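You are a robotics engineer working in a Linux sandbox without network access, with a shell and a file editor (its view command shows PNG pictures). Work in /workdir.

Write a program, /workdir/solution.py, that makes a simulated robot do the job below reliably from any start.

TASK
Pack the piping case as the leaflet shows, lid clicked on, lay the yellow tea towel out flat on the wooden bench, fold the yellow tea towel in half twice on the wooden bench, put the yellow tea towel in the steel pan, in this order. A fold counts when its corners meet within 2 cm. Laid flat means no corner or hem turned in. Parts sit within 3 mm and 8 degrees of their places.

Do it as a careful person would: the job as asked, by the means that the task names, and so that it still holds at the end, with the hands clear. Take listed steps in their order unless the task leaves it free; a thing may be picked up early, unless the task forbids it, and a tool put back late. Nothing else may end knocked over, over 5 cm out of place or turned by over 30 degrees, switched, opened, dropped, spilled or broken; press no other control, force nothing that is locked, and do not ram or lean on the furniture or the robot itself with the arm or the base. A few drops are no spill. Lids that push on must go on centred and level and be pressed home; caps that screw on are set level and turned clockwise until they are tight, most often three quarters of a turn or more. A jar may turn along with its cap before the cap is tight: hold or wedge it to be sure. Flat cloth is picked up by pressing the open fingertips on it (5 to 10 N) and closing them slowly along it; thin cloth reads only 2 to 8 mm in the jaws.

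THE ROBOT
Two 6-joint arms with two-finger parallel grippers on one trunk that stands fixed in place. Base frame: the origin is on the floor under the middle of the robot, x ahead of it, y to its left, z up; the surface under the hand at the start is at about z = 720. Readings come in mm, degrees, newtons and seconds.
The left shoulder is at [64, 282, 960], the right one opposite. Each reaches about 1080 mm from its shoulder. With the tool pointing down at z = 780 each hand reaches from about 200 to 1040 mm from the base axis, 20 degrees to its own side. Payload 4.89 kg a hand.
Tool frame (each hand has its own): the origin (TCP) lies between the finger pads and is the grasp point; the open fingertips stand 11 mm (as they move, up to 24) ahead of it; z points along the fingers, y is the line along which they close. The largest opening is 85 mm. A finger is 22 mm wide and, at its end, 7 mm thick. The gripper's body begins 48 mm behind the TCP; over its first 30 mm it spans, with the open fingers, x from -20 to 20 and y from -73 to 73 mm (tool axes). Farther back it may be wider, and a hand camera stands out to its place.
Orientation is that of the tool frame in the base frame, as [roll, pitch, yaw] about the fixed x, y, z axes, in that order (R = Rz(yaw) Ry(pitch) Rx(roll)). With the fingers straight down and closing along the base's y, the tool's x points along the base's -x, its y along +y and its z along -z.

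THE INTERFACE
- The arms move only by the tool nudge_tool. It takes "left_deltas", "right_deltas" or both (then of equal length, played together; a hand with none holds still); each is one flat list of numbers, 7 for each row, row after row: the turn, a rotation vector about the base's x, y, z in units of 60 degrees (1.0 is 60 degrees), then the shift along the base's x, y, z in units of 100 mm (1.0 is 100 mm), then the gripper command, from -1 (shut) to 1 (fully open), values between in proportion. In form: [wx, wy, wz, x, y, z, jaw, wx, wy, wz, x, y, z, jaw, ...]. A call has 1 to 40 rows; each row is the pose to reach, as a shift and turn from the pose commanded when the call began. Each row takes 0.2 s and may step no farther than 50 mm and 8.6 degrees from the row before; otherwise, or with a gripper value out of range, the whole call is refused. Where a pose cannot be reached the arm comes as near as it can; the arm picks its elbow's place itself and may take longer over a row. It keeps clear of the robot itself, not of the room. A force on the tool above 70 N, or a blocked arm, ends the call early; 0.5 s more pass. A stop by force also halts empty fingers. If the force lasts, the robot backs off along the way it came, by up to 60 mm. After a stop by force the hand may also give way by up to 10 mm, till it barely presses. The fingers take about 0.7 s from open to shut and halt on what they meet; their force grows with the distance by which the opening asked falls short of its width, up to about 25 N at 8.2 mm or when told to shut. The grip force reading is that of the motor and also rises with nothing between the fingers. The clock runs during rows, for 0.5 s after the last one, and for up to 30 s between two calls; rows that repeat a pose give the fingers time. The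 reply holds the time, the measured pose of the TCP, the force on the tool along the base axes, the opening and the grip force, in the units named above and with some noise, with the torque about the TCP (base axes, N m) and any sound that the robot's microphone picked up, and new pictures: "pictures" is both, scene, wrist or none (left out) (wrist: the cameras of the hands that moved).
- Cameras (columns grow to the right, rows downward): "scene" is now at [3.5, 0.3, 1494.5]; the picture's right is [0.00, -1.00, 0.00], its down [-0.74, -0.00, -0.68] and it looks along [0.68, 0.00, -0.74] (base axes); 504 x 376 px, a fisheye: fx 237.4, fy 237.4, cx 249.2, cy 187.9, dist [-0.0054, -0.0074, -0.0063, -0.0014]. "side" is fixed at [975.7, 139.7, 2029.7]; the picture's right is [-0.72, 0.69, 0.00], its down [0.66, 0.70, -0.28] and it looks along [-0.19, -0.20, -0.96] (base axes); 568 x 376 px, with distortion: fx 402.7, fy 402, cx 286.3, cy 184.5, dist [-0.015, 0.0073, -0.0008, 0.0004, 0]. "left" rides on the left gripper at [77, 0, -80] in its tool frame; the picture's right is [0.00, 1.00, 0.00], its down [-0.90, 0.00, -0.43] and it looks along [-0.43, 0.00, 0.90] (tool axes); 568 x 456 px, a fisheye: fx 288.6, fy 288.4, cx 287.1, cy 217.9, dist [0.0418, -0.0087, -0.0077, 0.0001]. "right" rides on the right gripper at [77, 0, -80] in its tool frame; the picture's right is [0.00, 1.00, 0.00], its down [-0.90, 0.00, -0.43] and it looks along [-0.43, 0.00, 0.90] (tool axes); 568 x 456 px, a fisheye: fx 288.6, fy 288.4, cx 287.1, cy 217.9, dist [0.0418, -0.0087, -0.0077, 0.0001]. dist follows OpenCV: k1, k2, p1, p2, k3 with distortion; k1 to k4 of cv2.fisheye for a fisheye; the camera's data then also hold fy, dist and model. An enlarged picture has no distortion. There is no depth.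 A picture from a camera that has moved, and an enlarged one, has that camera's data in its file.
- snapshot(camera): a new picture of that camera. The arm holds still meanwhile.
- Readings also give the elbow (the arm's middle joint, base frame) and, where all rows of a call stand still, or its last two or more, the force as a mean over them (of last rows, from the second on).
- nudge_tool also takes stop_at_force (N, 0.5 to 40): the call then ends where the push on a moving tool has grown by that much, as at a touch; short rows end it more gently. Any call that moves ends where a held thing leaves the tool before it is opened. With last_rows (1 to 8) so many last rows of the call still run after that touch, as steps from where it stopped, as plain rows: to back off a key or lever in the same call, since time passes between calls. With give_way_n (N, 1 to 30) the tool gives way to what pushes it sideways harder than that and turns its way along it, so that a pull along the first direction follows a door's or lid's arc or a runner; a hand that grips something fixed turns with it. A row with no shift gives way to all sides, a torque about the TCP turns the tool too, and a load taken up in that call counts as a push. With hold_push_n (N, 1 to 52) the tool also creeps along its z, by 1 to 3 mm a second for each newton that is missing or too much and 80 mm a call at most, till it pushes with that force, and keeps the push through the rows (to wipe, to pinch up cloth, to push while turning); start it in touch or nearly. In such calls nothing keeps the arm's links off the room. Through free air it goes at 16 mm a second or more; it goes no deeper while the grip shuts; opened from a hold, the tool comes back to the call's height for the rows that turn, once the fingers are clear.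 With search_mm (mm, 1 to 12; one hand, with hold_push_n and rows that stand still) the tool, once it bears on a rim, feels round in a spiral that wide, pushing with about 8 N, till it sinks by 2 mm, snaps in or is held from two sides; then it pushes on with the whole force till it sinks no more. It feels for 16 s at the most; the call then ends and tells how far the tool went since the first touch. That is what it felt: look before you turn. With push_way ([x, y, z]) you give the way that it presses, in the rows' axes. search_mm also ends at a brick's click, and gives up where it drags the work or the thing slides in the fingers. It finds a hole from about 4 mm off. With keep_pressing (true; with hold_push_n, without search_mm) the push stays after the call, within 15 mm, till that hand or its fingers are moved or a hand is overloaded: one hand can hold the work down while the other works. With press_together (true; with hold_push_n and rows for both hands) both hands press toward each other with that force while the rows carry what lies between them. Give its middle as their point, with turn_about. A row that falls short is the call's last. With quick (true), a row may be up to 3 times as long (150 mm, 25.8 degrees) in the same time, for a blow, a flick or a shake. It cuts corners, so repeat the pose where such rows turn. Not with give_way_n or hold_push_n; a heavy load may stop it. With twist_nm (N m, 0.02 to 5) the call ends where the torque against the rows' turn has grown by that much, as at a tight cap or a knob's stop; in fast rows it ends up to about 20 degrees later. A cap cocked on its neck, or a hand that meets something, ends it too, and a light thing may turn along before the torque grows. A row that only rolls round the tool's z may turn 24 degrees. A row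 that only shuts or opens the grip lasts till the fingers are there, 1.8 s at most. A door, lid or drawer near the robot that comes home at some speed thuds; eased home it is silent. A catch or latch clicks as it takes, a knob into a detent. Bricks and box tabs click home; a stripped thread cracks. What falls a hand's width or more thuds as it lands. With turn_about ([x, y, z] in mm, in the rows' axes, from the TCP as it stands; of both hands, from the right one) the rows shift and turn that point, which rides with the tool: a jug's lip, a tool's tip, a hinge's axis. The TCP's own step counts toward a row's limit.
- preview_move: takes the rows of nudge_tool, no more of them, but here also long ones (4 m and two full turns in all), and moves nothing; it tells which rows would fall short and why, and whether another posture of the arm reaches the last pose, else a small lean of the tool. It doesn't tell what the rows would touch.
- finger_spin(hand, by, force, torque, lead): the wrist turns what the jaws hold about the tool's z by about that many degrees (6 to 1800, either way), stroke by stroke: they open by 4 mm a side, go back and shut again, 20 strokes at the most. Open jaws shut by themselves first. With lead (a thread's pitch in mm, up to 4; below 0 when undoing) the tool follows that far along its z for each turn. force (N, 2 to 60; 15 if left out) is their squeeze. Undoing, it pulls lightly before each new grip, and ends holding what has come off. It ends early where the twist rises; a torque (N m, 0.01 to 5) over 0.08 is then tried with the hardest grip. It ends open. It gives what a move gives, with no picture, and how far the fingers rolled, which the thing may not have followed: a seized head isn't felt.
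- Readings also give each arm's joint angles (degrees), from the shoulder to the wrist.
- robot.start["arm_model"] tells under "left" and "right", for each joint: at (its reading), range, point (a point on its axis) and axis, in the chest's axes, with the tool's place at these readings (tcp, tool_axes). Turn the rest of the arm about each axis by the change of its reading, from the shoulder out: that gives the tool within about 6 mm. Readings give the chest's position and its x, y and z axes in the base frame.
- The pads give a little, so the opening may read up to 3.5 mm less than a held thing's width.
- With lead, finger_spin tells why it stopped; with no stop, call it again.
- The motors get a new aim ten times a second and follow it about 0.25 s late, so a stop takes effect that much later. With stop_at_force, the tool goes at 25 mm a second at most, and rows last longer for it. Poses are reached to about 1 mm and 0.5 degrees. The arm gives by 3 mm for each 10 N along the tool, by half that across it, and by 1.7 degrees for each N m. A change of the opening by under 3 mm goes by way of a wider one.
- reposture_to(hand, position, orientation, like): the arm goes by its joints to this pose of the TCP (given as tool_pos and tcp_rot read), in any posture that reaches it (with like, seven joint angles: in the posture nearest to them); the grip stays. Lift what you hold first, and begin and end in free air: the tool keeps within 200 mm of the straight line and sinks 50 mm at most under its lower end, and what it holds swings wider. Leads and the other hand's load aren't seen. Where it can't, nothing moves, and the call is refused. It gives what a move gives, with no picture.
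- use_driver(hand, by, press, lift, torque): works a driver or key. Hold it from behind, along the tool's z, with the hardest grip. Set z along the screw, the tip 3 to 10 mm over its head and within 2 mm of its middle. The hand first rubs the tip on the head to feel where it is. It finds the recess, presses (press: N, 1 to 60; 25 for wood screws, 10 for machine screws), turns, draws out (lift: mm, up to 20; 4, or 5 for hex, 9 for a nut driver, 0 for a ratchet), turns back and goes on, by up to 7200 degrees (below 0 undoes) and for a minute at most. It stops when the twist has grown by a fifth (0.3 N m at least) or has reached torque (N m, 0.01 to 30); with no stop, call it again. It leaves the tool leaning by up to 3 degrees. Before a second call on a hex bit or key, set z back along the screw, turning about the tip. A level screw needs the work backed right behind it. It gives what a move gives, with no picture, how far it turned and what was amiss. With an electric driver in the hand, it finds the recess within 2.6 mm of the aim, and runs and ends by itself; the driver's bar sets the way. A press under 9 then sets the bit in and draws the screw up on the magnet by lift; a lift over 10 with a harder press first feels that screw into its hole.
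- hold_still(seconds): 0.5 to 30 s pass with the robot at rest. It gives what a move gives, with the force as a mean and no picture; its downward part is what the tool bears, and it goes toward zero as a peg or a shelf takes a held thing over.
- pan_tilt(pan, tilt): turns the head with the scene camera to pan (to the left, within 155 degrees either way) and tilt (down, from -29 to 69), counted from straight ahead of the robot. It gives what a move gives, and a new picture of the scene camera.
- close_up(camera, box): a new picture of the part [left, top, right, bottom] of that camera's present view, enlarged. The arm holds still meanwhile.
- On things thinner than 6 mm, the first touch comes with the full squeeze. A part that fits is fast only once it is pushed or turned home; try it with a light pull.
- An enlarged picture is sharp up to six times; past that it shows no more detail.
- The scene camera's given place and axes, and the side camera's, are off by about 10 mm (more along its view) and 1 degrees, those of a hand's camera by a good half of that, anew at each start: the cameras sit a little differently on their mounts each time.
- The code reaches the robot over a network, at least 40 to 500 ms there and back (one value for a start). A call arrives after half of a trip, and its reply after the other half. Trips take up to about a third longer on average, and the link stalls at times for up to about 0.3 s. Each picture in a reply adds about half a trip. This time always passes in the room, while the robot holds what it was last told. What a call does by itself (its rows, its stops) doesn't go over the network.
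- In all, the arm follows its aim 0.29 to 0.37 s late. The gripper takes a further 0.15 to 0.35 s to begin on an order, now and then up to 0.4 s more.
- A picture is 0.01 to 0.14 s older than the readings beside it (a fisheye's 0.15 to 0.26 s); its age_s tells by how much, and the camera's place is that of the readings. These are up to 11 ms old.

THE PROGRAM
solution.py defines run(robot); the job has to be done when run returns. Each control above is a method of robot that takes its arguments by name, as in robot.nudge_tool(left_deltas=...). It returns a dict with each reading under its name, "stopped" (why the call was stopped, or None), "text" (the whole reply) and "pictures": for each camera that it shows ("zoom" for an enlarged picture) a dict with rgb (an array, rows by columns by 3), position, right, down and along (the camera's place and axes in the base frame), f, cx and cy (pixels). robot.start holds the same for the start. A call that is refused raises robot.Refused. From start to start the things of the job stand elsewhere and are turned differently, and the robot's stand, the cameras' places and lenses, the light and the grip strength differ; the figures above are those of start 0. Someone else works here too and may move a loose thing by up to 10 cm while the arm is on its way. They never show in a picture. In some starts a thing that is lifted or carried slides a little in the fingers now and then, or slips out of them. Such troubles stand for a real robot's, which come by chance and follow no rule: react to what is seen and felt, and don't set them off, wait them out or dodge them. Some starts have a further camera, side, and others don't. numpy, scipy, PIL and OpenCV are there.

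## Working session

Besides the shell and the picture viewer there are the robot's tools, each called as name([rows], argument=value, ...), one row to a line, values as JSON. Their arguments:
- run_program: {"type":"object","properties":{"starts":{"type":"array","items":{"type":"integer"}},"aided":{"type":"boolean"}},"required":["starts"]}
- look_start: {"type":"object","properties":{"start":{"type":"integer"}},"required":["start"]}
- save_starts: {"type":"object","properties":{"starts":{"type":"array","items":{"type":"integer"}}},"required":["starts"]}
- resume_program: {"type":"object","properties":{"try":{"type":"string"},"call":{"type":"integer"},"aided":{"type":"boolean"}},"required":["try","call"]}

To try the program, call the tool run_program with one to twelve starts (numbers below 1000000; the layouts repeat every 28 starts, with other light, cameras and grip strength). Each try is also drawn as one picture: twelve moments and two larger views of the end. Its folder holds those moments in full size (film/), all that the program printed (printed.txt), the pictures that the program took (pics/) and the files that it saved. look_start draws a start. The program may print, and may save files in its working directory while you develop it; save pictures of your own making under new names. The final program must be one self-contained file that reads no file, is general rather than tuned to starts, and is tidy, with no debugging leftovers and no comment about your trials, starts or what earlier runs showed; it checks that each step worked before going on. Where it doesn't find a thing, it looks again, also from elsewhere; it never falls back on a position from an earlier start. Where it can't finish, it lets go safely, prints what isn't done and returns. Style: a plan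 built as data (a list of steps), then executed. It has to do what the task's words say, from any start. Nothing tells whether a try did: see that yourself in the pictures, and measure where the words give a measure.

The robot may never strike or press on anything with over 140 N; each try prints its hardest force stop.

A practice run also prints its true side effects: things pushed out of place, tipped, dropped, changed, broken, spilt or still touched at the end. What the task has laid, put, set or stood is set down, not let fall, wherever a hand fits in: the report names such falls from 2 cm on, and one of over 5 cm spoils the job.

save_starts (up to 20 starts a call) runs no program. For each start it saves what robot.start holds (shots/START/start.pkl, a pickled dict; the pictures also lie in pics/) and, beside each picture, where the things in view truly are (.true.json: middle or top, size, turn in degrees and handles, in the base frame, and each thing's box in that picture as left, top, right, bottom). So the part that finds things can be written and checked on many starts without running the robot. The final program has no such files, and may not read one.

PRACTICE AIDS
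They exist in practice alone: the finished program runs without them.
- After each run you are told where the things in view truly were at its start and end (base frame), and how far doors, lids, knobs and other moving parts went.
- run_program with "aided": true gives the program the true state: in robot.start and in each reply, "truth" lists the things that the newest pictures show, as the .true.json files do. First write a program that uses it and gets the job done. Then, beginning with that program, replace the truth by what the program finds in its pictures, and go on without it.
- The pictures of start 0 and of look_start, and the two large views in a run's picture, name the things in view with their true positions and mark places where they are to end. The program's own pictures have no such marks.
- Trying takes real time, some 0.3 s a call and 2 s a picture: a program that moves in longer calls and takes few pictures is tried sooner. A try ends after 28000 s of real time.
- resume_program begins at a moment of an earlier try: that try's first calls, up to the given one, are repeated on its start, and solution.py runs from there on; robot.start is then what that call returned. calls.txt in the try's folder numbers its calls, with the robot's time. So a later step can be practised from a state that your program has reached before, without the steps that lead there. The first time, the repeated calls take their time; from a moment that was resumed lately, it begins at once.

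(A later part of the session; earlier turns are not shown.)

run_program(starts=[56,57,59,60,61,62,64,65,66,68,69,71], aided=true)

```text
start 56: the program ran to its end; ended at 1486 s after 654 calls; force stops 0; side effects: none; picture: runs/024_start56/film.png
truly, at the start (base frame, mm): piping case middle [588.0, 245.0, 736.0], turned -90.0 degrees; red piping tip middle [707.0, 393.0, 741.0], turned -164.0 degrees; orange piping tip middle [564.0, 24.0, 741.0], turned -38.0 degrees; yellow piping tip middle [498.0, 287.0, 741.0], turned 143.0 degrees; green piping tip middle [792.0, 435.0, 741.0], turned -49.0 degrees; teal piping tip middle [606.0, 85.0, 741.0], turned -19.0 degrees; blue piping tip middle [749.0, 293.0, 749.0], turned 7.0 degrees; purple piping tip middle [741.0, 67.0, 741.0], turned 118.0 degrees; pink piping tip middle [758.0, 413.0, 730.0], turned -162.0 degrees; brown piping tip middle [534.0, 405.0, 741.0], turned 171.0 degrees; case lid middle [848.0, 245.0, 769.0], turned -90.0 degrees; yellow tea towel middle [749.0, -59.0, 742.0], its own corners [[742.0, -10.0, 721.0], [664.0, -95.0, 721.0], [774.0, -170.0, 721.0], [873.0, 30.0, 721.0]], 29% lying open; wooden bench top [821.0, -90.0, 720.0], turned 90.0 degrees; towel pan top [668.0, -402.0, 724.0], turned -80.0 degrees; steel pan middle [668.0, -402.0, 740.0], turned -80.0 degrees; black pastry board middle [788.0, 245.0, 724.0], turned -90.0 degrees
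truly, at the end (base frame, mm): piping case middle [588.0, 245.0, 736.0], turned -90.0 degrees; red piping tip middle [564.0, 302.0, 755.0], turned 136.0 degrees; orange piping tip middle [565.0, 264.0, 755.0], turned -78.0 degrees; yellow piping tip middle [565.0, 225.0, 755.0], turned 81.0 degrees; green piping tip middle [565.0, 188.0, 755.0], turned -16.0 degrees; teal piping tip middle [613.0, 320.0, 755.0], turned -61.0 degrees; blue piping tip middle [613.0, 283.0, 755.0], turned 76.0 degrees; purple piping tip middle [613.0, 245.0, 755.0], turned 131.0 degrees; pink piping tip middle [613.0, 207.0, 755.0], turned -26.0 degrees; brown piping tip middle [612.0, 168.0, 755.0], turned -155.0 degrees; case lid middle [588.0, 245.0, 768.0], turned -90.0 degrees; yellow tea towel middle [675.0, -83.0, 722.0], its own corners [[473.0, -172.0, 721.0], [859.0, -240.0, 721.0], [883.0, 62.0, 727.0], [470.0, 66.0, 721.0]], 86% lying open; wooden bench top [821.0, -90.0, 720.0], turned 90.0 degrees; towel pan top [668.0, -402.0, 724.0], turned -80.0 degrees; piping case leaflet middle [1028.0, -18.0, 853.0], turned -90.0 degrees; black pastry board middle [788.0, 245.0, 724.0], turned -90.0 degrees
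TIMEUP

start 57: the program ran to its end; ended at 1447 s after 643 calls; force stops 0; side effects: none; picture: runs/024_start57/film.png
truly, at the start (base frame, mm): piping case middle [688.0, 295.0, 736.0], turned -90.0 degrees; red piping tip middle [744.0, 501.0, 741.0], turned 113.0 degrees; orange piping tip middle [851.0, 262.0, 749.0], turned -52.0 degrees; yellow piping tip middle [591.0, 269.0, 741.0], turned -37.0 degrees; green piping tip middle [617.0, 426.0, 741.0], turned -109.0 degrees; teal piping tip middle [841.0, 463.0, 730.0], turned 1.0 degrees; blue piping tip middle [837.0, 87.0, 741.0], turned 131.0 degrees; purple piping tip middle [793.0, 253.0, 749.0], turned -4.0 degrees; pink piping tip middle [874.0, 479.0, 741.0], turned 1.0 degrees; brown piping tip middle [918.0, 135.0, 741.0], turned 120.0 degrees; case lid middle [945.0, 299.0, 769.0], turned -91.0 degrees; yellow tea towel middle [789.0, -35.0, 743.0], its own corners [[791.0, 10.0, 721.0], [702.0, -68.0, 727.0], [752.0, -187.0, 721.0], [912.0, 63.0, 721.0]], 29% lying open; wooden bench top [921.0, -40.0, 720.0], turned 90.0 degrees; towel pan top [863.0, -425.0, 724.0], turned -86.0 degrees; black pastry board middle [885.0, 300.0, 724.0], turned -91.0 degrees
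truly, at the end (base frame, mm): piping case middle [689.0, 294.0, 736.0], turned -90.0 degrees; red piping tip middle [666.0, 352.0, 755.0], turned 169.0 degrees; orange piping tip middle [666.0, 313.0, 755.0], turned 17.0 degrees; yellow piping tip middle [666.0, 275.0, 755.0], turned -107.0 degrees; green piping tip middle [665.0, 237.0, 755.0], turned -154.0 degrees; teal piping tip middle [713.0, 370.0, 755.0], turned -92.0 degrees; blue piping tip middle [713.0, 332.0, 755.0], turned 137.0 degrees; purple piping tip middle [713.0, 294.0, 755.0], turned -64.0 degrees; pink piping tip middle [713.0, 257.0, 755.0], turned 57.0 degrees; brown piping tip middle [713.0, 218.0, 755.0], turned 70.0 degrees; case lid middle [689.0, 294.0, 768.0], turned -90.0 degrees; yellow tea towel middle [735.0, -63.0, 723.0], its own corners [[581.0, 70.0, 721.0], [589.0, -219.0, 724.0], [898.0, -259.0, 721.0], [831.0, 90.0, 721.0]], 81% lying open; wooden bench top [921.0, -40.0, 720.0], turned 90.0 degrees; towel pan top [863.0, -425.0, 724.0], turned -86.0 degrees
TIMEUP

start 59: the program ran to its end; ended at 742 s after 320 calls; force stops 0; side effects: none; picture: runs/024_start59/film.png
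truly, at the start (base frame, mm): piping case middle [624.0, 390.0, 736.0], turned 94.0 degrees; red piping tip middle [603.0, 199.0, 741.0], turned -92.0 degrees; orange piping tip middle [1031.0, 299.0, 741.0], turned -3.0 degrees; yellow piping tip middle [846.0, 155.0, 741.0], turned 17.0 degrees; green piping tip middle [695.0, 251.0, 741.0], turned 116.0 degrees; teal piping tip middle [879.0, 86.0, 741.0], turned 132.0 degrees; blue piping tip middle [766.0, 318.0, 749.0], turned -93.0 degrees; purple piping tip middle [650.0, 240.0, 741.0], turned 100.0 degrees; pink piping tip middle [691.0, 121.0, 741.0], turned 13.0 degrees; brown piping tip middle [873.0, 486.0, 741.0], turned 176.0 degrees; case lid middle [898.0, 295.0, 769.0], turned -90.0 degrees; yellow tea towel middle [777.0, -94.0, 740.0], its own corners [[779.0, -46.0, 721.0], [684.0, -122.0, 721.0], [707.0, -151.0, 779.0], [908.0, -18.0, 721.0]], 26% lying open; wooden bench top [870.0, -40.0, 720.0], turned 90.0 degrees; towel pan top [688.0, -323.0, 724.0], turned -85.0 degrees; black pastry board middle [838.0, 295.0, 724.0], turned -90.0 degrees; steel pan middle [688.0, -323.0, 740.0], turned -85.0 degrees
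truly, at the end (base frame, mm): piping case middle [625.0, 391.0, 736.0], turned 94.0 degrees; red piping tip middle [653.0, 335.0, 755.0], turned -140.0 degrees; orange piping tip middle [651.0, 374.0, 755.0], turned -85.0 degrees; yellow piping tip middle [648.0, 411.0, 755.0], turned 26.0 degrees; green piping tip middle [645.0, 449.0, 755.0], turned 176.0 degrees; teal piping tip middle [607.0, 313.0, 755.0], turned 80.0 degrees; blue piping tip middle [604.0, 350.0, 755.0], turned -19.0 degrees; purple piping tip middle [602.0, 389.0, 755.0], turned 48.0 degrees; pink piping tip middle [599.0, 427.0, 755.0], turned -37.0 degrees; brown piping tip middle [596.0, 465.0, 755.0], turned -135.0 degrees; case lid middle [625.0, 391.0, 768.0], turned -86.0 degrees; yellow tea towel middle [719.0, 229.0, 751.0], its own corners [[793.0, 132.0, 722.0], [783.0, 278.0, 729.0], [733.0, 257.0, 729.0], [731.0, 220.0, 729.0]], 18% lying open; wooden bench top [870.0, -40.0, 720.0], turned 90.0 degrees; towel pan top [688.0, -323.0, 724.0], turned -85.0 degrees
Could not lay the towel out flat: stopped in row 1 (left hand): the arm was blocked (hand on the other arm); the commanded pose is now the measured one.
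Not done: lay the towel out flat; fold the towel in half; fold the towel in half again; put the towel in the pan.

start 60: the program ran to its end; ended at 650 s after 314 calls; force stops 0; side effects: pastry towel on the floor; picture: runs/024_start60/film.png
truly, at the start (base frame, mm): piping case middle [646.0, 86.0, 736.0], turned -90.0 degrees; red piping tip middle [782.0, 313.0, 730.0], turned 1.0 degrees; orange piping tip middle [551.0, 174.0, 741.0], turned -168.0 degrees; yellow piping tip middle [740.0, -34.0, 741.0], turned 122.0 degrees; green piping tip middle [922.0, 46.0, 749.0], turned 164.0 degrees; teal piping tip middle [861.0, -31.0, 730.0], turned -131.0 degrees; blue piping tip middle [711.0, 303.0, 741.0], turned 145.0 degrees; purple piping tip middle [618.0, 289.0, 741.0], turned 83.0 degrees; pink piping tip middle [790.0, 41.0, 749.0], turned -66.0 degrees; brown piping tip middle [911.0, 354.0, 741.0], turned -13.0 degrees; case lid middle [907.0, 203.0, 769.0], turned 84.0 degrees; yellow tea towel middle [727.0, -215.0, 743.0], its own corners [[729.0, -173.0, 721.0], [638.0, -241.0, 731.0], [694.0, -360.0, 721.0], [866.0, -149.0, 722.0]], 27% lying open; wooden bench top [871.0, -190.0, 720.0], turned 90.0 degrees; towel pan top [809.0, -516.0, 724.0], turned -107.0 degrees; steel pan middle [809.0, -516.0, 740.0], turned -107.0 degrees; black pastry board middle [838.0, 145.0, 724.0], turned -90.0 degrees
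truly, at the end (base frame, mm): piping case middle [655.0, 86.0, 736.0], turned -92.0 degrees; red piping tip middle [633.0, 143.0, 755.0], turned 42.0 degrees; orange piping tip middle [632.0, 106.0, 755.0], turned 137.0 degrees; yellow piping tip middle [631.0, 68.0, 755.0], turned -176.0 degrees; green piping tip middle [629.0, 29.0, 755.0], turned 178.0 degrees; teal piping tip middle [682.0, 161.0, 755.0], turned 137.0 degrees; blue piping tip middle [680.0, 123.0, 755.0], turned 84.0 degrees; purple piping tip middle [679.0, 85.0, 755.0], turned 8.0 degrees; pink piping tip middle [677.0, 47.0, 755.0], turned -122.0 degrees; brown piping tip middle [676.0, 9.0, 755.0], turned -11.0 degrees; case lid middle [655.0, 86.0, 768.0], turned 88.0 degrees; yellow tea towel middle [444.0, -331.0, 12.0], its own corners [[358.0, -168.0, 1.0], [486.0, -323.0, 1.0], [490.0, -265.0, 1.0], [237.0, -358.0, 1.0]], 42% lying open; wooden bench top [871.0, -190.0, 720.0], turned 90.0 degrees; towel pan top [809.0, -516.0, 724.0], turned -107.0 degrees
Could not lay the towel out flat: stopped in row 1 (left hand): the arm was blocked (hand on the other arm); the commanded pose is now the measured one.
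Not done: lay the towel out flat; fold the towel in half; fold the towel in half again; put the towel in the pan.

start 61: the program ran to its end; ended at 1556 s after 596 calls; force stops 0; side effects: none; picture: runs/024_start61/film.png
truly, at the start (base frame, mm): piping case middle [637.0, 350.0, 736.0], turned -85.0 degrees; red piping tip middle [642.0, 137.0, 741.0], turned -7.0 degrees; orange piping tip middle [877.0, 481.0, 741.0], turned -130.0 degrees; yellow piping tip middle [777.0, 237.0, 749.0], turned -9.0 degrees; green piping tip middle [801.0, 378.0, 749.0], turned -67.0 degrees; teal piping tip middle [753.0, 464.0, 741.0], turned -110.0 degrees; blue piping tip middle [696.0, 120.0, 741.0], turned 111.0 degrees; purple piping tip middle [772.0, 88.0, 741.0], turned 26.0 degrees; pink piping tip middle [781.0, 131.0, 730.0], turned 5.0 degrees; brown piping tip middle [736.0, 316.0, 749.0], turned 145.0 degrees; case lid middle [898.0, 295.0, 769.0], turned -90.0 degrees; yellow tea towel middle [711.0, 2.0, 740.0], its own corners [[703.0, 28.0, 721.0], [637.0, -48.0, 721.0], [641.0, -23.0, 731.0], [820.0, 82.0, 721.0]], 24% lying open; wooden bench top [871.0, -40.0, 720.0], turned 90.0 degrees; towel pan top [854.0, -369.0, 724.0], turned -86.0 degrees; black pastry board middle [838.0, 295.0, 724.0], turned -90.0 degrees
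truly, at the end (base frame, mm): piping case middle [638.0, 351.0, 736.0], turned -86.0 degrees; red piping tip middle [610.0, 406.0, 755.0], turned -49.0 degrees; orange piping tip middle [612.0, 368.0, 755.0], turned -70.0 degrees; yellow piping tip middle [616.0, 330.0, 755.0], turned -74.0 degrees; green piping tip middle [618.0, 293.0, 755.0], turned -125.0 degrees; teal piping tip middle [656.0, 429.0, 755.0], turned -51.0 degrees; blue piping tip middle [659.0, 390.0, 755.0], turned 135.0 degrees; purple piping tip middle [661.0, 352.0, 755.0], turned 0.0 degrees; pink piping tip middle [665.0, 315.0, 755.0], turned -163.0 degrees; brown piping tip middle [667.0, 276.0, 755.0], turned 90.0 degrees; case lid middle [638.0, 351.0, 768.0], turned -86.0 degrees; yellow tea towel middle [730.0, -25.0, 721.0], its own corners [[940.0, 120.0, 726.0], [539.0, 141.0, 721.0], [520.0, -137.0, 721.0], [910.0, -169.0, 721.0]], 91% lying open; wooden bench top [871.0, -40.0, 720.0], turned 90.0 degrees; towel pan top [854.0, -369.0, 724.0], turned -86.0 degrees; piping case leaflet middle [1093.0, 37.0, 853.0], turned -89.0 degrees; black pastry board middle [838.0, 295.0, 724.0], turned -90.0 degrees
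TIMEUP

start 62: the program ran to its end; ended at 1554 s after 685 calls; force stops 0; side effects: pastry towel is still touched; picture: runs/024_start62/film.png
truly, at the start (base frame, mm): piping case middle [459.0, 289.0, 736.0], turned 86.0 degrees; red piping tip middle [659.0, 308.0, 749.0], turned -129.0 degrees; orange piping tip middle [519.0, 162.0, 730.0], turned -114.0 degrees; yellow piping tip middle [634.0, 214.0, 749.0], turned 58.0 degrees; green piping tip middle [576.0, 235.0, 749.0], turned -154.0 degrees; teal piping tip middle [727.0, 91.0, 741.0], turned -35.0 degrees; blue piping tip middle [453.0, 39.0, 741.0], turned 40.0 degrees; purple piping tip middle [581.0, 354.0, 749.0], turned -30.0 degrees; pink piping tip middle [885.0, 281.0, 741.0], turned 106.0 degrees; brown piping tip middle [542.0, 26.0, 741.0], turned 69.0 degrees; case lid middle [748.0, 245.0, 769.0], turned -90.0 degrees; yellow tea towel middle [651.0, -100.0, 741.0], its own corners [[658.0, -50.0, 721.0], [552.0, -114.0, 721.0], [561.0, -232.0, 721.0], [798.0, -35.0, 721.0]], 34% lying open; wooden bench top [721.0, -90.0, 720.0], turned 90.0 degrees; towel pan top [702.0, -443.0, 724.0], turned -68.0 degrees; black pastry board middle [688.0, 245.0, 724.0], turned -90.0 degrees
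truly, at the end (base frame, mm): piping case middle [461.0, 290.0, 736.0], turned 86.0 degrees; red piping tip middle [482.0, 232.0, 755.0], turned 158.0 degrees; orange piping tip middle [485.0, 270.0, 755.0], turned -124.0 degrees; yellow piping tip middle [487.0, 308.0, 755.0], turned 10.0 degrees; green piping tip middle [490.0, 345.0, 755.0], turned -83.0 degrees; teal piping tip middle [432.0, 216.0, 755.0], turned -79.0 degrees; blue piping tip middle [435.0, 254.0, 755.0], turned 7.0 degrees; pink piping tip middle [441.0, 330.0, 755.0], turned 129.0 degrees; brown piping tip middle [444.0, 367.0, 755.0], turned 38.0 degrees; case lid middle [461.0, 290.0, 768.0], turned -94.0 degrees; yellow tea towel middle [441.0, -138.0, 730.0], its own corners [[620.0, -211.0, 721.0], [387.0, 89.0, 721.0], [551.0, -59.0, 721.0], [427.0, -283.0, 721.0]], 51% lying open; wooden bench top [721.0, -90.0, 720.0], turned 90.0 degrees; towel pan top [702.0, -443.0, 724.0], turned -68.0 degrees; steel pan middle [702.0, -443.0, 740.0], turned -68.0 degrees; piping case leaflet middle [945.0, -2.0, 853.0], turned -91.0 degrees
TIMEUP

start 64: the program ran to its end; ended at 1397 s after 545 calls; force stops 0; side effects: none; picture: runs/024_start64/film.png
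truly, at the start (base frame, mm): piping case middle [675.0, 254.0, 736.0], turned -85.0 degrees; red piping tip middle [1099.0, 259.0, 741.0], turned 77.0 degrees; orange piping tip middle [907.0, 387.0, 741.0], turned -75.0 degrees; yellow piping tip middle [837.0, 293.0, 749.0], turned 136.0 degrees; green piping tip middle [736.0, 73.0, 741.0], turned 0.0 degrees; teal piping tip middle [740.0, 442.0, 741.0], turned 62.0 degrees; blue piping tip middle [865.0, 83.0, 741.0], turned -131.0 degrees; purple piping tip middle [810.0, 141.0, 749.0], turned 153.0 degrees; pink piping tip middle [831.0, 428.0, 741.0], turned 79.0 degrees; brown piping tip middle [790.0, 348.0, 749.0], turned 164.0 degrees; case lid middle [948.0, 245.0, 769.0], turned -90.0 degrees; yellow tea towel middle [778.0, -140.0, 741.0], its own corners [[749.0, -97.0, 721.0], [711.0, -195.0, 736.0], [740.0, -181.0, 766.0], [854.0, -2.0, 721.0]], 26% lying open; wooden bench top [920.0, -90.0, 720.0], turned 90.0 degrees; towel pan top [840.0, -360.0, 724.0], turned -89.0 degrees; black pastry board middle [888.0, 245.0, 724.0], turned -90.0 degrees
truly, at the end (base frame, mm): piping case middle [676.0, 252.0, 736.0], turned -85.0 degrees; red piping tip middle [647.0, 307.0, 755.0], turned 22.0 degrees; orange piping tip middle [650.0, 269.0, 755.0], turned -60.0 degrees; yellow piping tip middle [654.0, 231.0, 755.0], turned 71.0 degrees; green piping tip middle [658.0, 193.0, 755.0], turned -40.0 degrees; teal piping tip middle [693.0, 330.0, 755.0], turned 113.0 degrees; blue piping tip middle [696.0, 292.0, 755.0], turned -180.0 degrees; purple piping tip middle [700.0, 254.0, 755.0], turned 88.0 degrees; pink piping tip middle [703.0, 216.0, 755.0], turned 1.0 degrees; brown piping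 tip middle [707.0, 179.0, 755.0], turned 110.0 degrees; case lid middle [676.0, 252.0, 768.0], turned -85.0 degrees; yellow tea towel middle [818.0, -377.0, 742.0], its own corners [[926.0, -301.0, 727.0], [915.0, -301.0, 725.0], [816.0, -330.0, 728.0], [832.0, -342.0, 731.0]], 20% lying open; wooden bench top [920.0, -90.0, 720.0], turned 90.0 degrees; towel pan top [840.0, -360.0, 724.0], turned -89.0 degrees
The job is done.

start 65: the program ran to its end; ended at 1592 s after 639 calls; force stops 0; side effects: none; picture: runs/024_start65/film.png
truly, at the start (base frame, mm): piping case middle [363.0, 556.0, 736.0], turned -93.0 degrees; red piping tip middle [489.0, 695.0, 741.0], turned -57.0 degrees; orange piping tip middle [585.0, 731.0, 741.0], turned -12.0 degrees; yellow piping tip middle [558.0, 627.0, 749.0], turned -124.0 degrees; green piping tip middle [507.0, 644.0, 749.0], turned -120.0 degrees; teal piping tip middle [415.0, 344.0, 741.0], turned -115.0 degrees; blue piping tip middle [743.0, 613.0, 741.0], turned 36.0 degrees; purple piping tip middle [485.0, 384.0, 741.0], turned -154.0 degrees; pink piping tip middle [560.0, 580.0, 749.0], turned 101.0 degrees; brown piping tip middle [646.0, 321.0, 741.0], turned 56.0 degrees; case lid middle [648.0, 545.0, 769.0], turned -90.0 degrees; yellow tea towel middle [542.0, 222.0, 742.0], its own corners [[541.0, 271.0, 721.0], [456.0, 205.0, 745.0], [460.0, 97.0, 722.0], [695.0, 274.0, 721.0]], 29% lying open; wooden bench top [620.0, 210.0, 720.0], turned 90.0 degrees; towel pan top [494.0, -127.0, 724.0], turned -61.0 degrees; steel pan middle [494.0, -127.0, 740.0], turned -61.0 degrees; black pastry board middle [588.0, 545.0, 724.0], turned -90.0 degrees
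truly, at the end (base frame, mm): piping case middle [364.0, 555.0, 736.0], turned -93.0 degrees; red piping tip middle [344.0, 613.0, 755.0], turned -37.0 degrees; orange piping tip middle [341.0, 574.0, 755.0], turned 10.0 degrees; yellow piping tip middle [339.0, 536.0, 755.0], turned -58.0 degrees; green piping tip middle [337.0, 499.0, 755.0], turned -103.0 degrees; teal piping tip middle [393.0, 629.0, 755.0], turned -57.0 degrees; blue piping tip middle [391.0, 591.0, 755.0], turned 93.0 degrees; purple piping tip middle [388.0, 553.0, 755.0], turned -103.0 degrees; pink piping tip middle [386.0, 515.0, 755.0], turned 158.0 degrees; brown piping tip middle [384.0, 478.0, 755.0], turned 83.0 degrees; case lid middle [364.0, 555.0, 768.0], turned -93.0 degrees; yellow tea towel middle [507.0, 250.0, 721.0], its own corners [[731.0, 122.0, 725.0], [326.0, 74.0, 721.0], [294.0, 387.0, 721.0], [689.0, 423.0, 721.0]], 97% lying open; wooden bench top [620.0, 210.0, 720.0], turned 90.0 degrees; towel pan top [494.0, -127.0, 724.0], turned -61.0 degrees; piping case leaflet middle [894.0, 315.0, 853.0], turned -86.0 degrees
TIMEUP

start 66: the program ran to its end; ended at 849 s after 388 calls; force stops 0; side effects: pastry towel on the floor; picture: runs/024_start66/film.png
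truly, at the start (base frame, mm): piping case middle [624.0, 242.0, 736.0], turned -91.0 degrees; red piping tip middle [668.0, 420.0, 741.0], turned -2.0 degrees; orange piping tip middle [772.0, 263.0, 749.0], turned 25.0 degrees; yellow piping tip middle [876.0, 24.0, 741.0], turned 110.0 degrees; green piping tip middle [741.0, 139.0, 749.0], turned 43.0 degrees; teal piping tip middle [769.0, 414.0, 730.0], turned 7.0 degrees; blue piping tip middle [743.0, 436.0, 741.0], turned -127.0 degrees; purple piping tip middle [1009.0, 290.0, 741.0], turned -177.0 degrees; pink piping tip middle [744.0, 89.0, 741.0], turned -63.0 degrees; brown piping tip middle [943.0, 67.0, 741.0], turned 11.0 degrees; case lid middle [898.0, 245.0, 769.0], turned -90.0 degrees; yellow tea towel middle [711.0, -113.0, 743.0], its own corners [[678.0, -67.0, 721.0], [643.0, -185.0, 723.0], [735.0, -204.0, 764.0], [796.0, 24.0, 721.0]], 29% lying open; wooden bench top [871.0, -90.0, 720.0], turned 90.0 degrees; towel pan top [810.0, -408.0, 724.0], turned -100.0 degrees; steel pan middle [810.0, -408.0, 740.0], turned -100.0 degrees; black pastry board middle [838.0, 245.0, 724.0], turned -90.0 degrees
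truly, at the end (base frame, mm): piping case middle [626.0, 243.0, 736.0], turned -91.0 degrees; red piping tip middle [603.0, 301.0, 755.0], turned 52.0 degrees; orange piping tip middle [602.0, 262.0, 755.0], turned -33.0 degrees; yellow piping tip middle [602.0, 224.0, 755.0], turned 54.0 degrees; green piping tip middle [601.0, 186.0, 755.0], turned -3.0 degrees; teal piping tip middle [652.0, 319.0, 755.0], turned -36.0 degrees; blue piping tip middle [651.0, 281.0, 755.0], turned -169.0 degrees; purple piping tip middle [649.0, 242.0, 755.0], turned 128.0 degrees; pink piping tip middle [650.0, 204.0, 755.0], turned -105.0 degrees; brown piping tip middle [648.0, 166.0, 755.0], turned -32.0 degrees; case lid middle [626.0, 243.0, 768.0], turned -91.0 degrees; yellow tea towel middle [471.0, -343.0, 21.0], its own corners [[484.0, -213.0, 7.0], [509.0, -387.0, 3.0], [463.0, -539.0, 1.0], [491.0, -407.0, 6.0]], 23% lying open; wooden bench top [871.0, -90.0, 720.0], turned 90.0 degrees; towel pan top [810.0, -408.0, 724.0], turned -100.0 degrees
Could not lay the towel out flat: the towel does not lie flat.
Not done: lay the towel out flat; fold the towel in half; fold the towel in half again; put the towel in the pan.

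start 68: the program ran to its end; ended at 612 s after 307 calls; force stops 0; side effects: pastry towel on the floor; picture: runs/024_start68/film.png
truly, at the start (base frame, mm): piping case middle [611.0, 387.0, 736.0], turned 106.0 degrees; red piping tip middle [822.0, 281.0, 749.0], turned 108.0 degrees; orange piping tip middle [609.0, 186.0, 741.0], turned 92.0 degrees; yellow piping tip middle [741.0, 386.0, 749.0], turned 52.0 degrees; green piping tip middle [795.0, 401.0, 749.0], turned 158.0 degrees; teal piping tip middle [747.0, 469.0, 741.0], turned 102.0 degrees; blue piping tip middle [888.0, 453.0, 741.0], turned -54.0 degrees; purple piping tip middle [741.0, 74.0, 741.0], turned 168.0 degrees; pink piping tip middle [781.0, 123.0, 730.0], turned 2.0 degrees; brown piping tip middle [697.0, 84.0, 741.0], turned 7.0 degrees; case lid middle [918.0, 284.0, 769.0], turned -88.0 degrees; yellow tea towel middle [820.0, -58.0, 740.0], its own corners [[816.0, -11.0, 721.0], [759.0, -120.0, 721.0], [758.0, -94.0, 737.0], [948.0, 21.0, 721.0]], 26% lying open; wooden bench top [871.0, -40.0, 720.0], turned 90.0 degrees; towel pan top [747.0, -322.0, 724.0], turned -72.0 degrees; black pastry board middle [838.0, 295.0, 724.0], turned -90.0 degrees; steel pan middle [747.0, -322.0, 740.0], turned -72.0 degrees
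truly, at the end (base frame, mm): piping case middle [612.0, 386.0, 736.0], turned 106.0 degrees; red piping tip middle [650.0, 337.0, 755.0], turned 54.0 degrees; orange piping tip middle [640.0, 374.0, 755.0], turned 53.0 degrees; yellow piping tip middle [630.0, 411.0, 755.0], turned 9.0 degrees; green piping tip middle [619.0, 447.0, 755.0], turned 114.0 degrees; teal piping tip middle [609.0, 306.0, 755.0], turned 31.0 degrees; blue piping tip middle [599.0, 343.0, 755.0], turned -124.0 degrees; purple piping tip middle [588.0, 379.0, 755.0], turned 128.0 degrees; pink piping tip middle [579.0, 416.0, 755.0], turned 132.0 degrees; brown piping tip middle [568.0, 452.0, 755.0], turned -22.0 degrees; case lid middle [612.0, 386.0, 768.0], turned -74.0 degrees; yellow tea towel middle [490.0, -232.0, 23.0], its own corners [[503.0, -111.0, 10.0], [532.0, -187.0, 1.0], [521.0, -428.0, 1.0], [484.0, -176.0, 3.0]], 22% lying open; wooden bench top [871.0, -40.0, 720.0], turned 90.0 degrees; towel pan top [747.0, -322.0, 724.0], turned -72.0 degrees
Could not lay the towel out flat: the towel does not lie flat.
Not done: lay the towel out flat; fold the towel in half; fold the towel in half again; put the towel in the pan.

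start 69: the program ran to its end; ended at 1595 s after 664 calls; force stops 0; side effects: none; picture: runs/024_start69/film.png
truly, at the start (base frame, mm): piping case middle [552.0, 223.0, 736.0], turned -90.0 degrees; red piping tip middle [757.0, 361.0, 741.0], turned 2.0 degrees; orange piping tip middle [826.0, 347.0, 741.0], turned -91.0 degrees; yellow piping tip middle [762.0, 127.0, 749.0], turned -27.0 degrees; green piping tip middle [697.0, -25.0, 741.0], turned 30.0 degrees; teal piping tip middle [679.0, 133.0, 749.0], turned 14.0 degrees; blue piping tip middle [736.0, 350.0, 730.0], turned 66.0 degrees; purple piping tip middle [693.0, 369.0, 741.0], turned 104.0 degrees; pink piping tip middle [827.0, 39.0, 741.0], turned 30.0 degrees; brown piping tip middle [694.0, 210.0, 749.0], turned -112.0 degrees; case lid middle [848.0, 195.0, 769.0], turned -90.0 degrees; yellow tea towel middle [781.0, -98.0, 744.0], its own corners [[773.0, -57.0, 722.0], [696.0, -143.0, 722.0], [718.0, -148.0, 773.0], [906.0, -3.0, 721.0]], 25% lying open; wooden bench top [820.0, -140.0, 720.0], turned 90.0 degrees; towel pan top [787.0, -484.0, 724.0], turned -76.0 degrees; steel pan middle [787.0, -484.0, 740.0], turned -76.0 degrees; black pastry board middle [788.0, 195.0, 724.0], turned -90.0 degrees
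truly, at the end (base frame, mm): piping case middle [552.0, 222.0, 736.0], turned -89.0 degrees; red piping tip middle [527.0, 279.0, 755.0], turned -86.0 degrees; orange piping tip middle [528.0, 241.0, 755.0], turned -66.0 degrees; yellow piping tip middle [528.0, 203.0, 755.0], turned -70.0 degrees; green piping tip middle [528.0, 164.0, 755.0], turned 96.0 degrees; teal piping tip middle [575.0, 298.0, 755.0], turned -28.0 degrees; blue piping tip middle [575.0, 260.0, 755.0], turned -87.0 degrees; purple piping tip middle [575.0, 223.0, 755.0], turned 37.0 degrees; pink piping tip middle [576.0, 185.0, 755.0], turned 2.0 degrees; brown piping tip middle [577.0, 146.0, 755.0], turned -156.0 degrees; case lid middle [552.0, 222.0, 768.0], turned -89.0 degrees; yellow tea towel middle [714.0, -116.0, 722.0], its own corners [[902.0, 44.0, 737.0], [503.0, 20.0, 721.0], [521.0, -214.0, 721.0], [924.0, -254.0, 721.0]], 88% lying open; wooden bench top [820.0, -140.0, 720.0], turned 90.0 degrees; towel pan top [787.0, -484.0, 724.0], turned -76.0 degrees; piping case leaflet middle [1045.0, -10.0, 853.0], turned -87.0 degrees; black pastry board middle [788.0, 195.0, 724.0], turned -90.0 degrees
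TIMEUP

start 71: the program ran to its end; ended at 1126 s after 503 calls; force stops 0; side effects: none; picture: runs/024_start71/film.png
truly, at the start (base frame, mm): piping case middle [588.0, 345.0, 736.0], turned -90.0 degrees; red piping tip middle [644.0, 565.0, 741.0], turned -88.0 degrees; orange piping tip middle [575.0, 172.0, 741.0], turned -176.0 degrees; yellow piping tip middle [650.0, 150.0, 741.0], turned -87.0 degrees; teal piping tip middle [696.0, 477.0, 741.0], turned 50.0 degrees; blue piping tip middle [577.0, 495.0, 741.0], turned -84.0 degrees; purple piping tip middle [692.0, 400.0, 749.0], turned -59.0 degrees; pink piping tip middle [884.0, 287.0, 749.0], turned -117.0 degrees; brown piping tip middle [742.0, 528.0, 741.0], turned 69.0 degrees; case lid middle [849.0, 425.0, 769.0], turned 104.0 degrees; yellow tea towel middle [745.0, 63.0, 744.0], its own corners [[720.0, 100.0, 722.0], [669.0, 11.0, 742.0], [715.0, -3.0, 746.0], [849.0, 156.0, 721.0]], 26% lying open; wooden bench top [821.0, 10.0, 720.0], turned 90.0 degrees; towel pan top [751.0, -329.0, 724.0], turned -94.0 degrees; black pastry board middle [788.0, 345.0, 724.0], turned -90.0 degrees; steel pan middle [751.0, -329.0, 740.0], turned -94.0 degrees
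truly, at the end (base frame, mm): piping case middle [590.0, 345.0, 736.0], turned -90.0 degrees; red piping tip middle [567.0, 402.0, 755.0], turned -36.0 degrees; orange piping tip middle [566.0, 364.0, 755.0], turned -101.0 degrees; yellow piping tip middle [566.0, 327.0, 755.0], turned -142.0 degrees; green piping tip middle [566.0, 289.0, 755.0], turned -27.0 degrees; teal piping tip middle [614.0, 421.0, 755.0], turned 31.0 degrees; blue piping tip middle [614.0, 384.0, 755.0], turned -29.0 degrees; purple piping tip middle [614.0, 345.0, 755.0], turned 1.0 degrees; pink piping tip middle [614.0, 308.0, 755.0], turned -142.0 degrees; brown piping tip middle [614.0, 270.0, 755.0], turned 121.0 degrees; case lid middle [590.0, 345.0, 768.0], turned 90.0 degrees; yellow tea towel middle [636.0, -16.0, 723.0], its own corners [[489.0, 208.0, 730.0], [504.0, -191.0, 728.0], [806.0, -198.0, 721.0], [623.0, -66.0, 724.0]], 70% lying open; wooden bench top [821.0, 10.0, 720.0], turned 90.0 degrees; towel pan top [751.0, -329.0, 724.0], turned -94.0 degrees; piping case leaflet middle [1042.0, 116.0, 853.0], turned -89.0 degrees
TIMEUP
```

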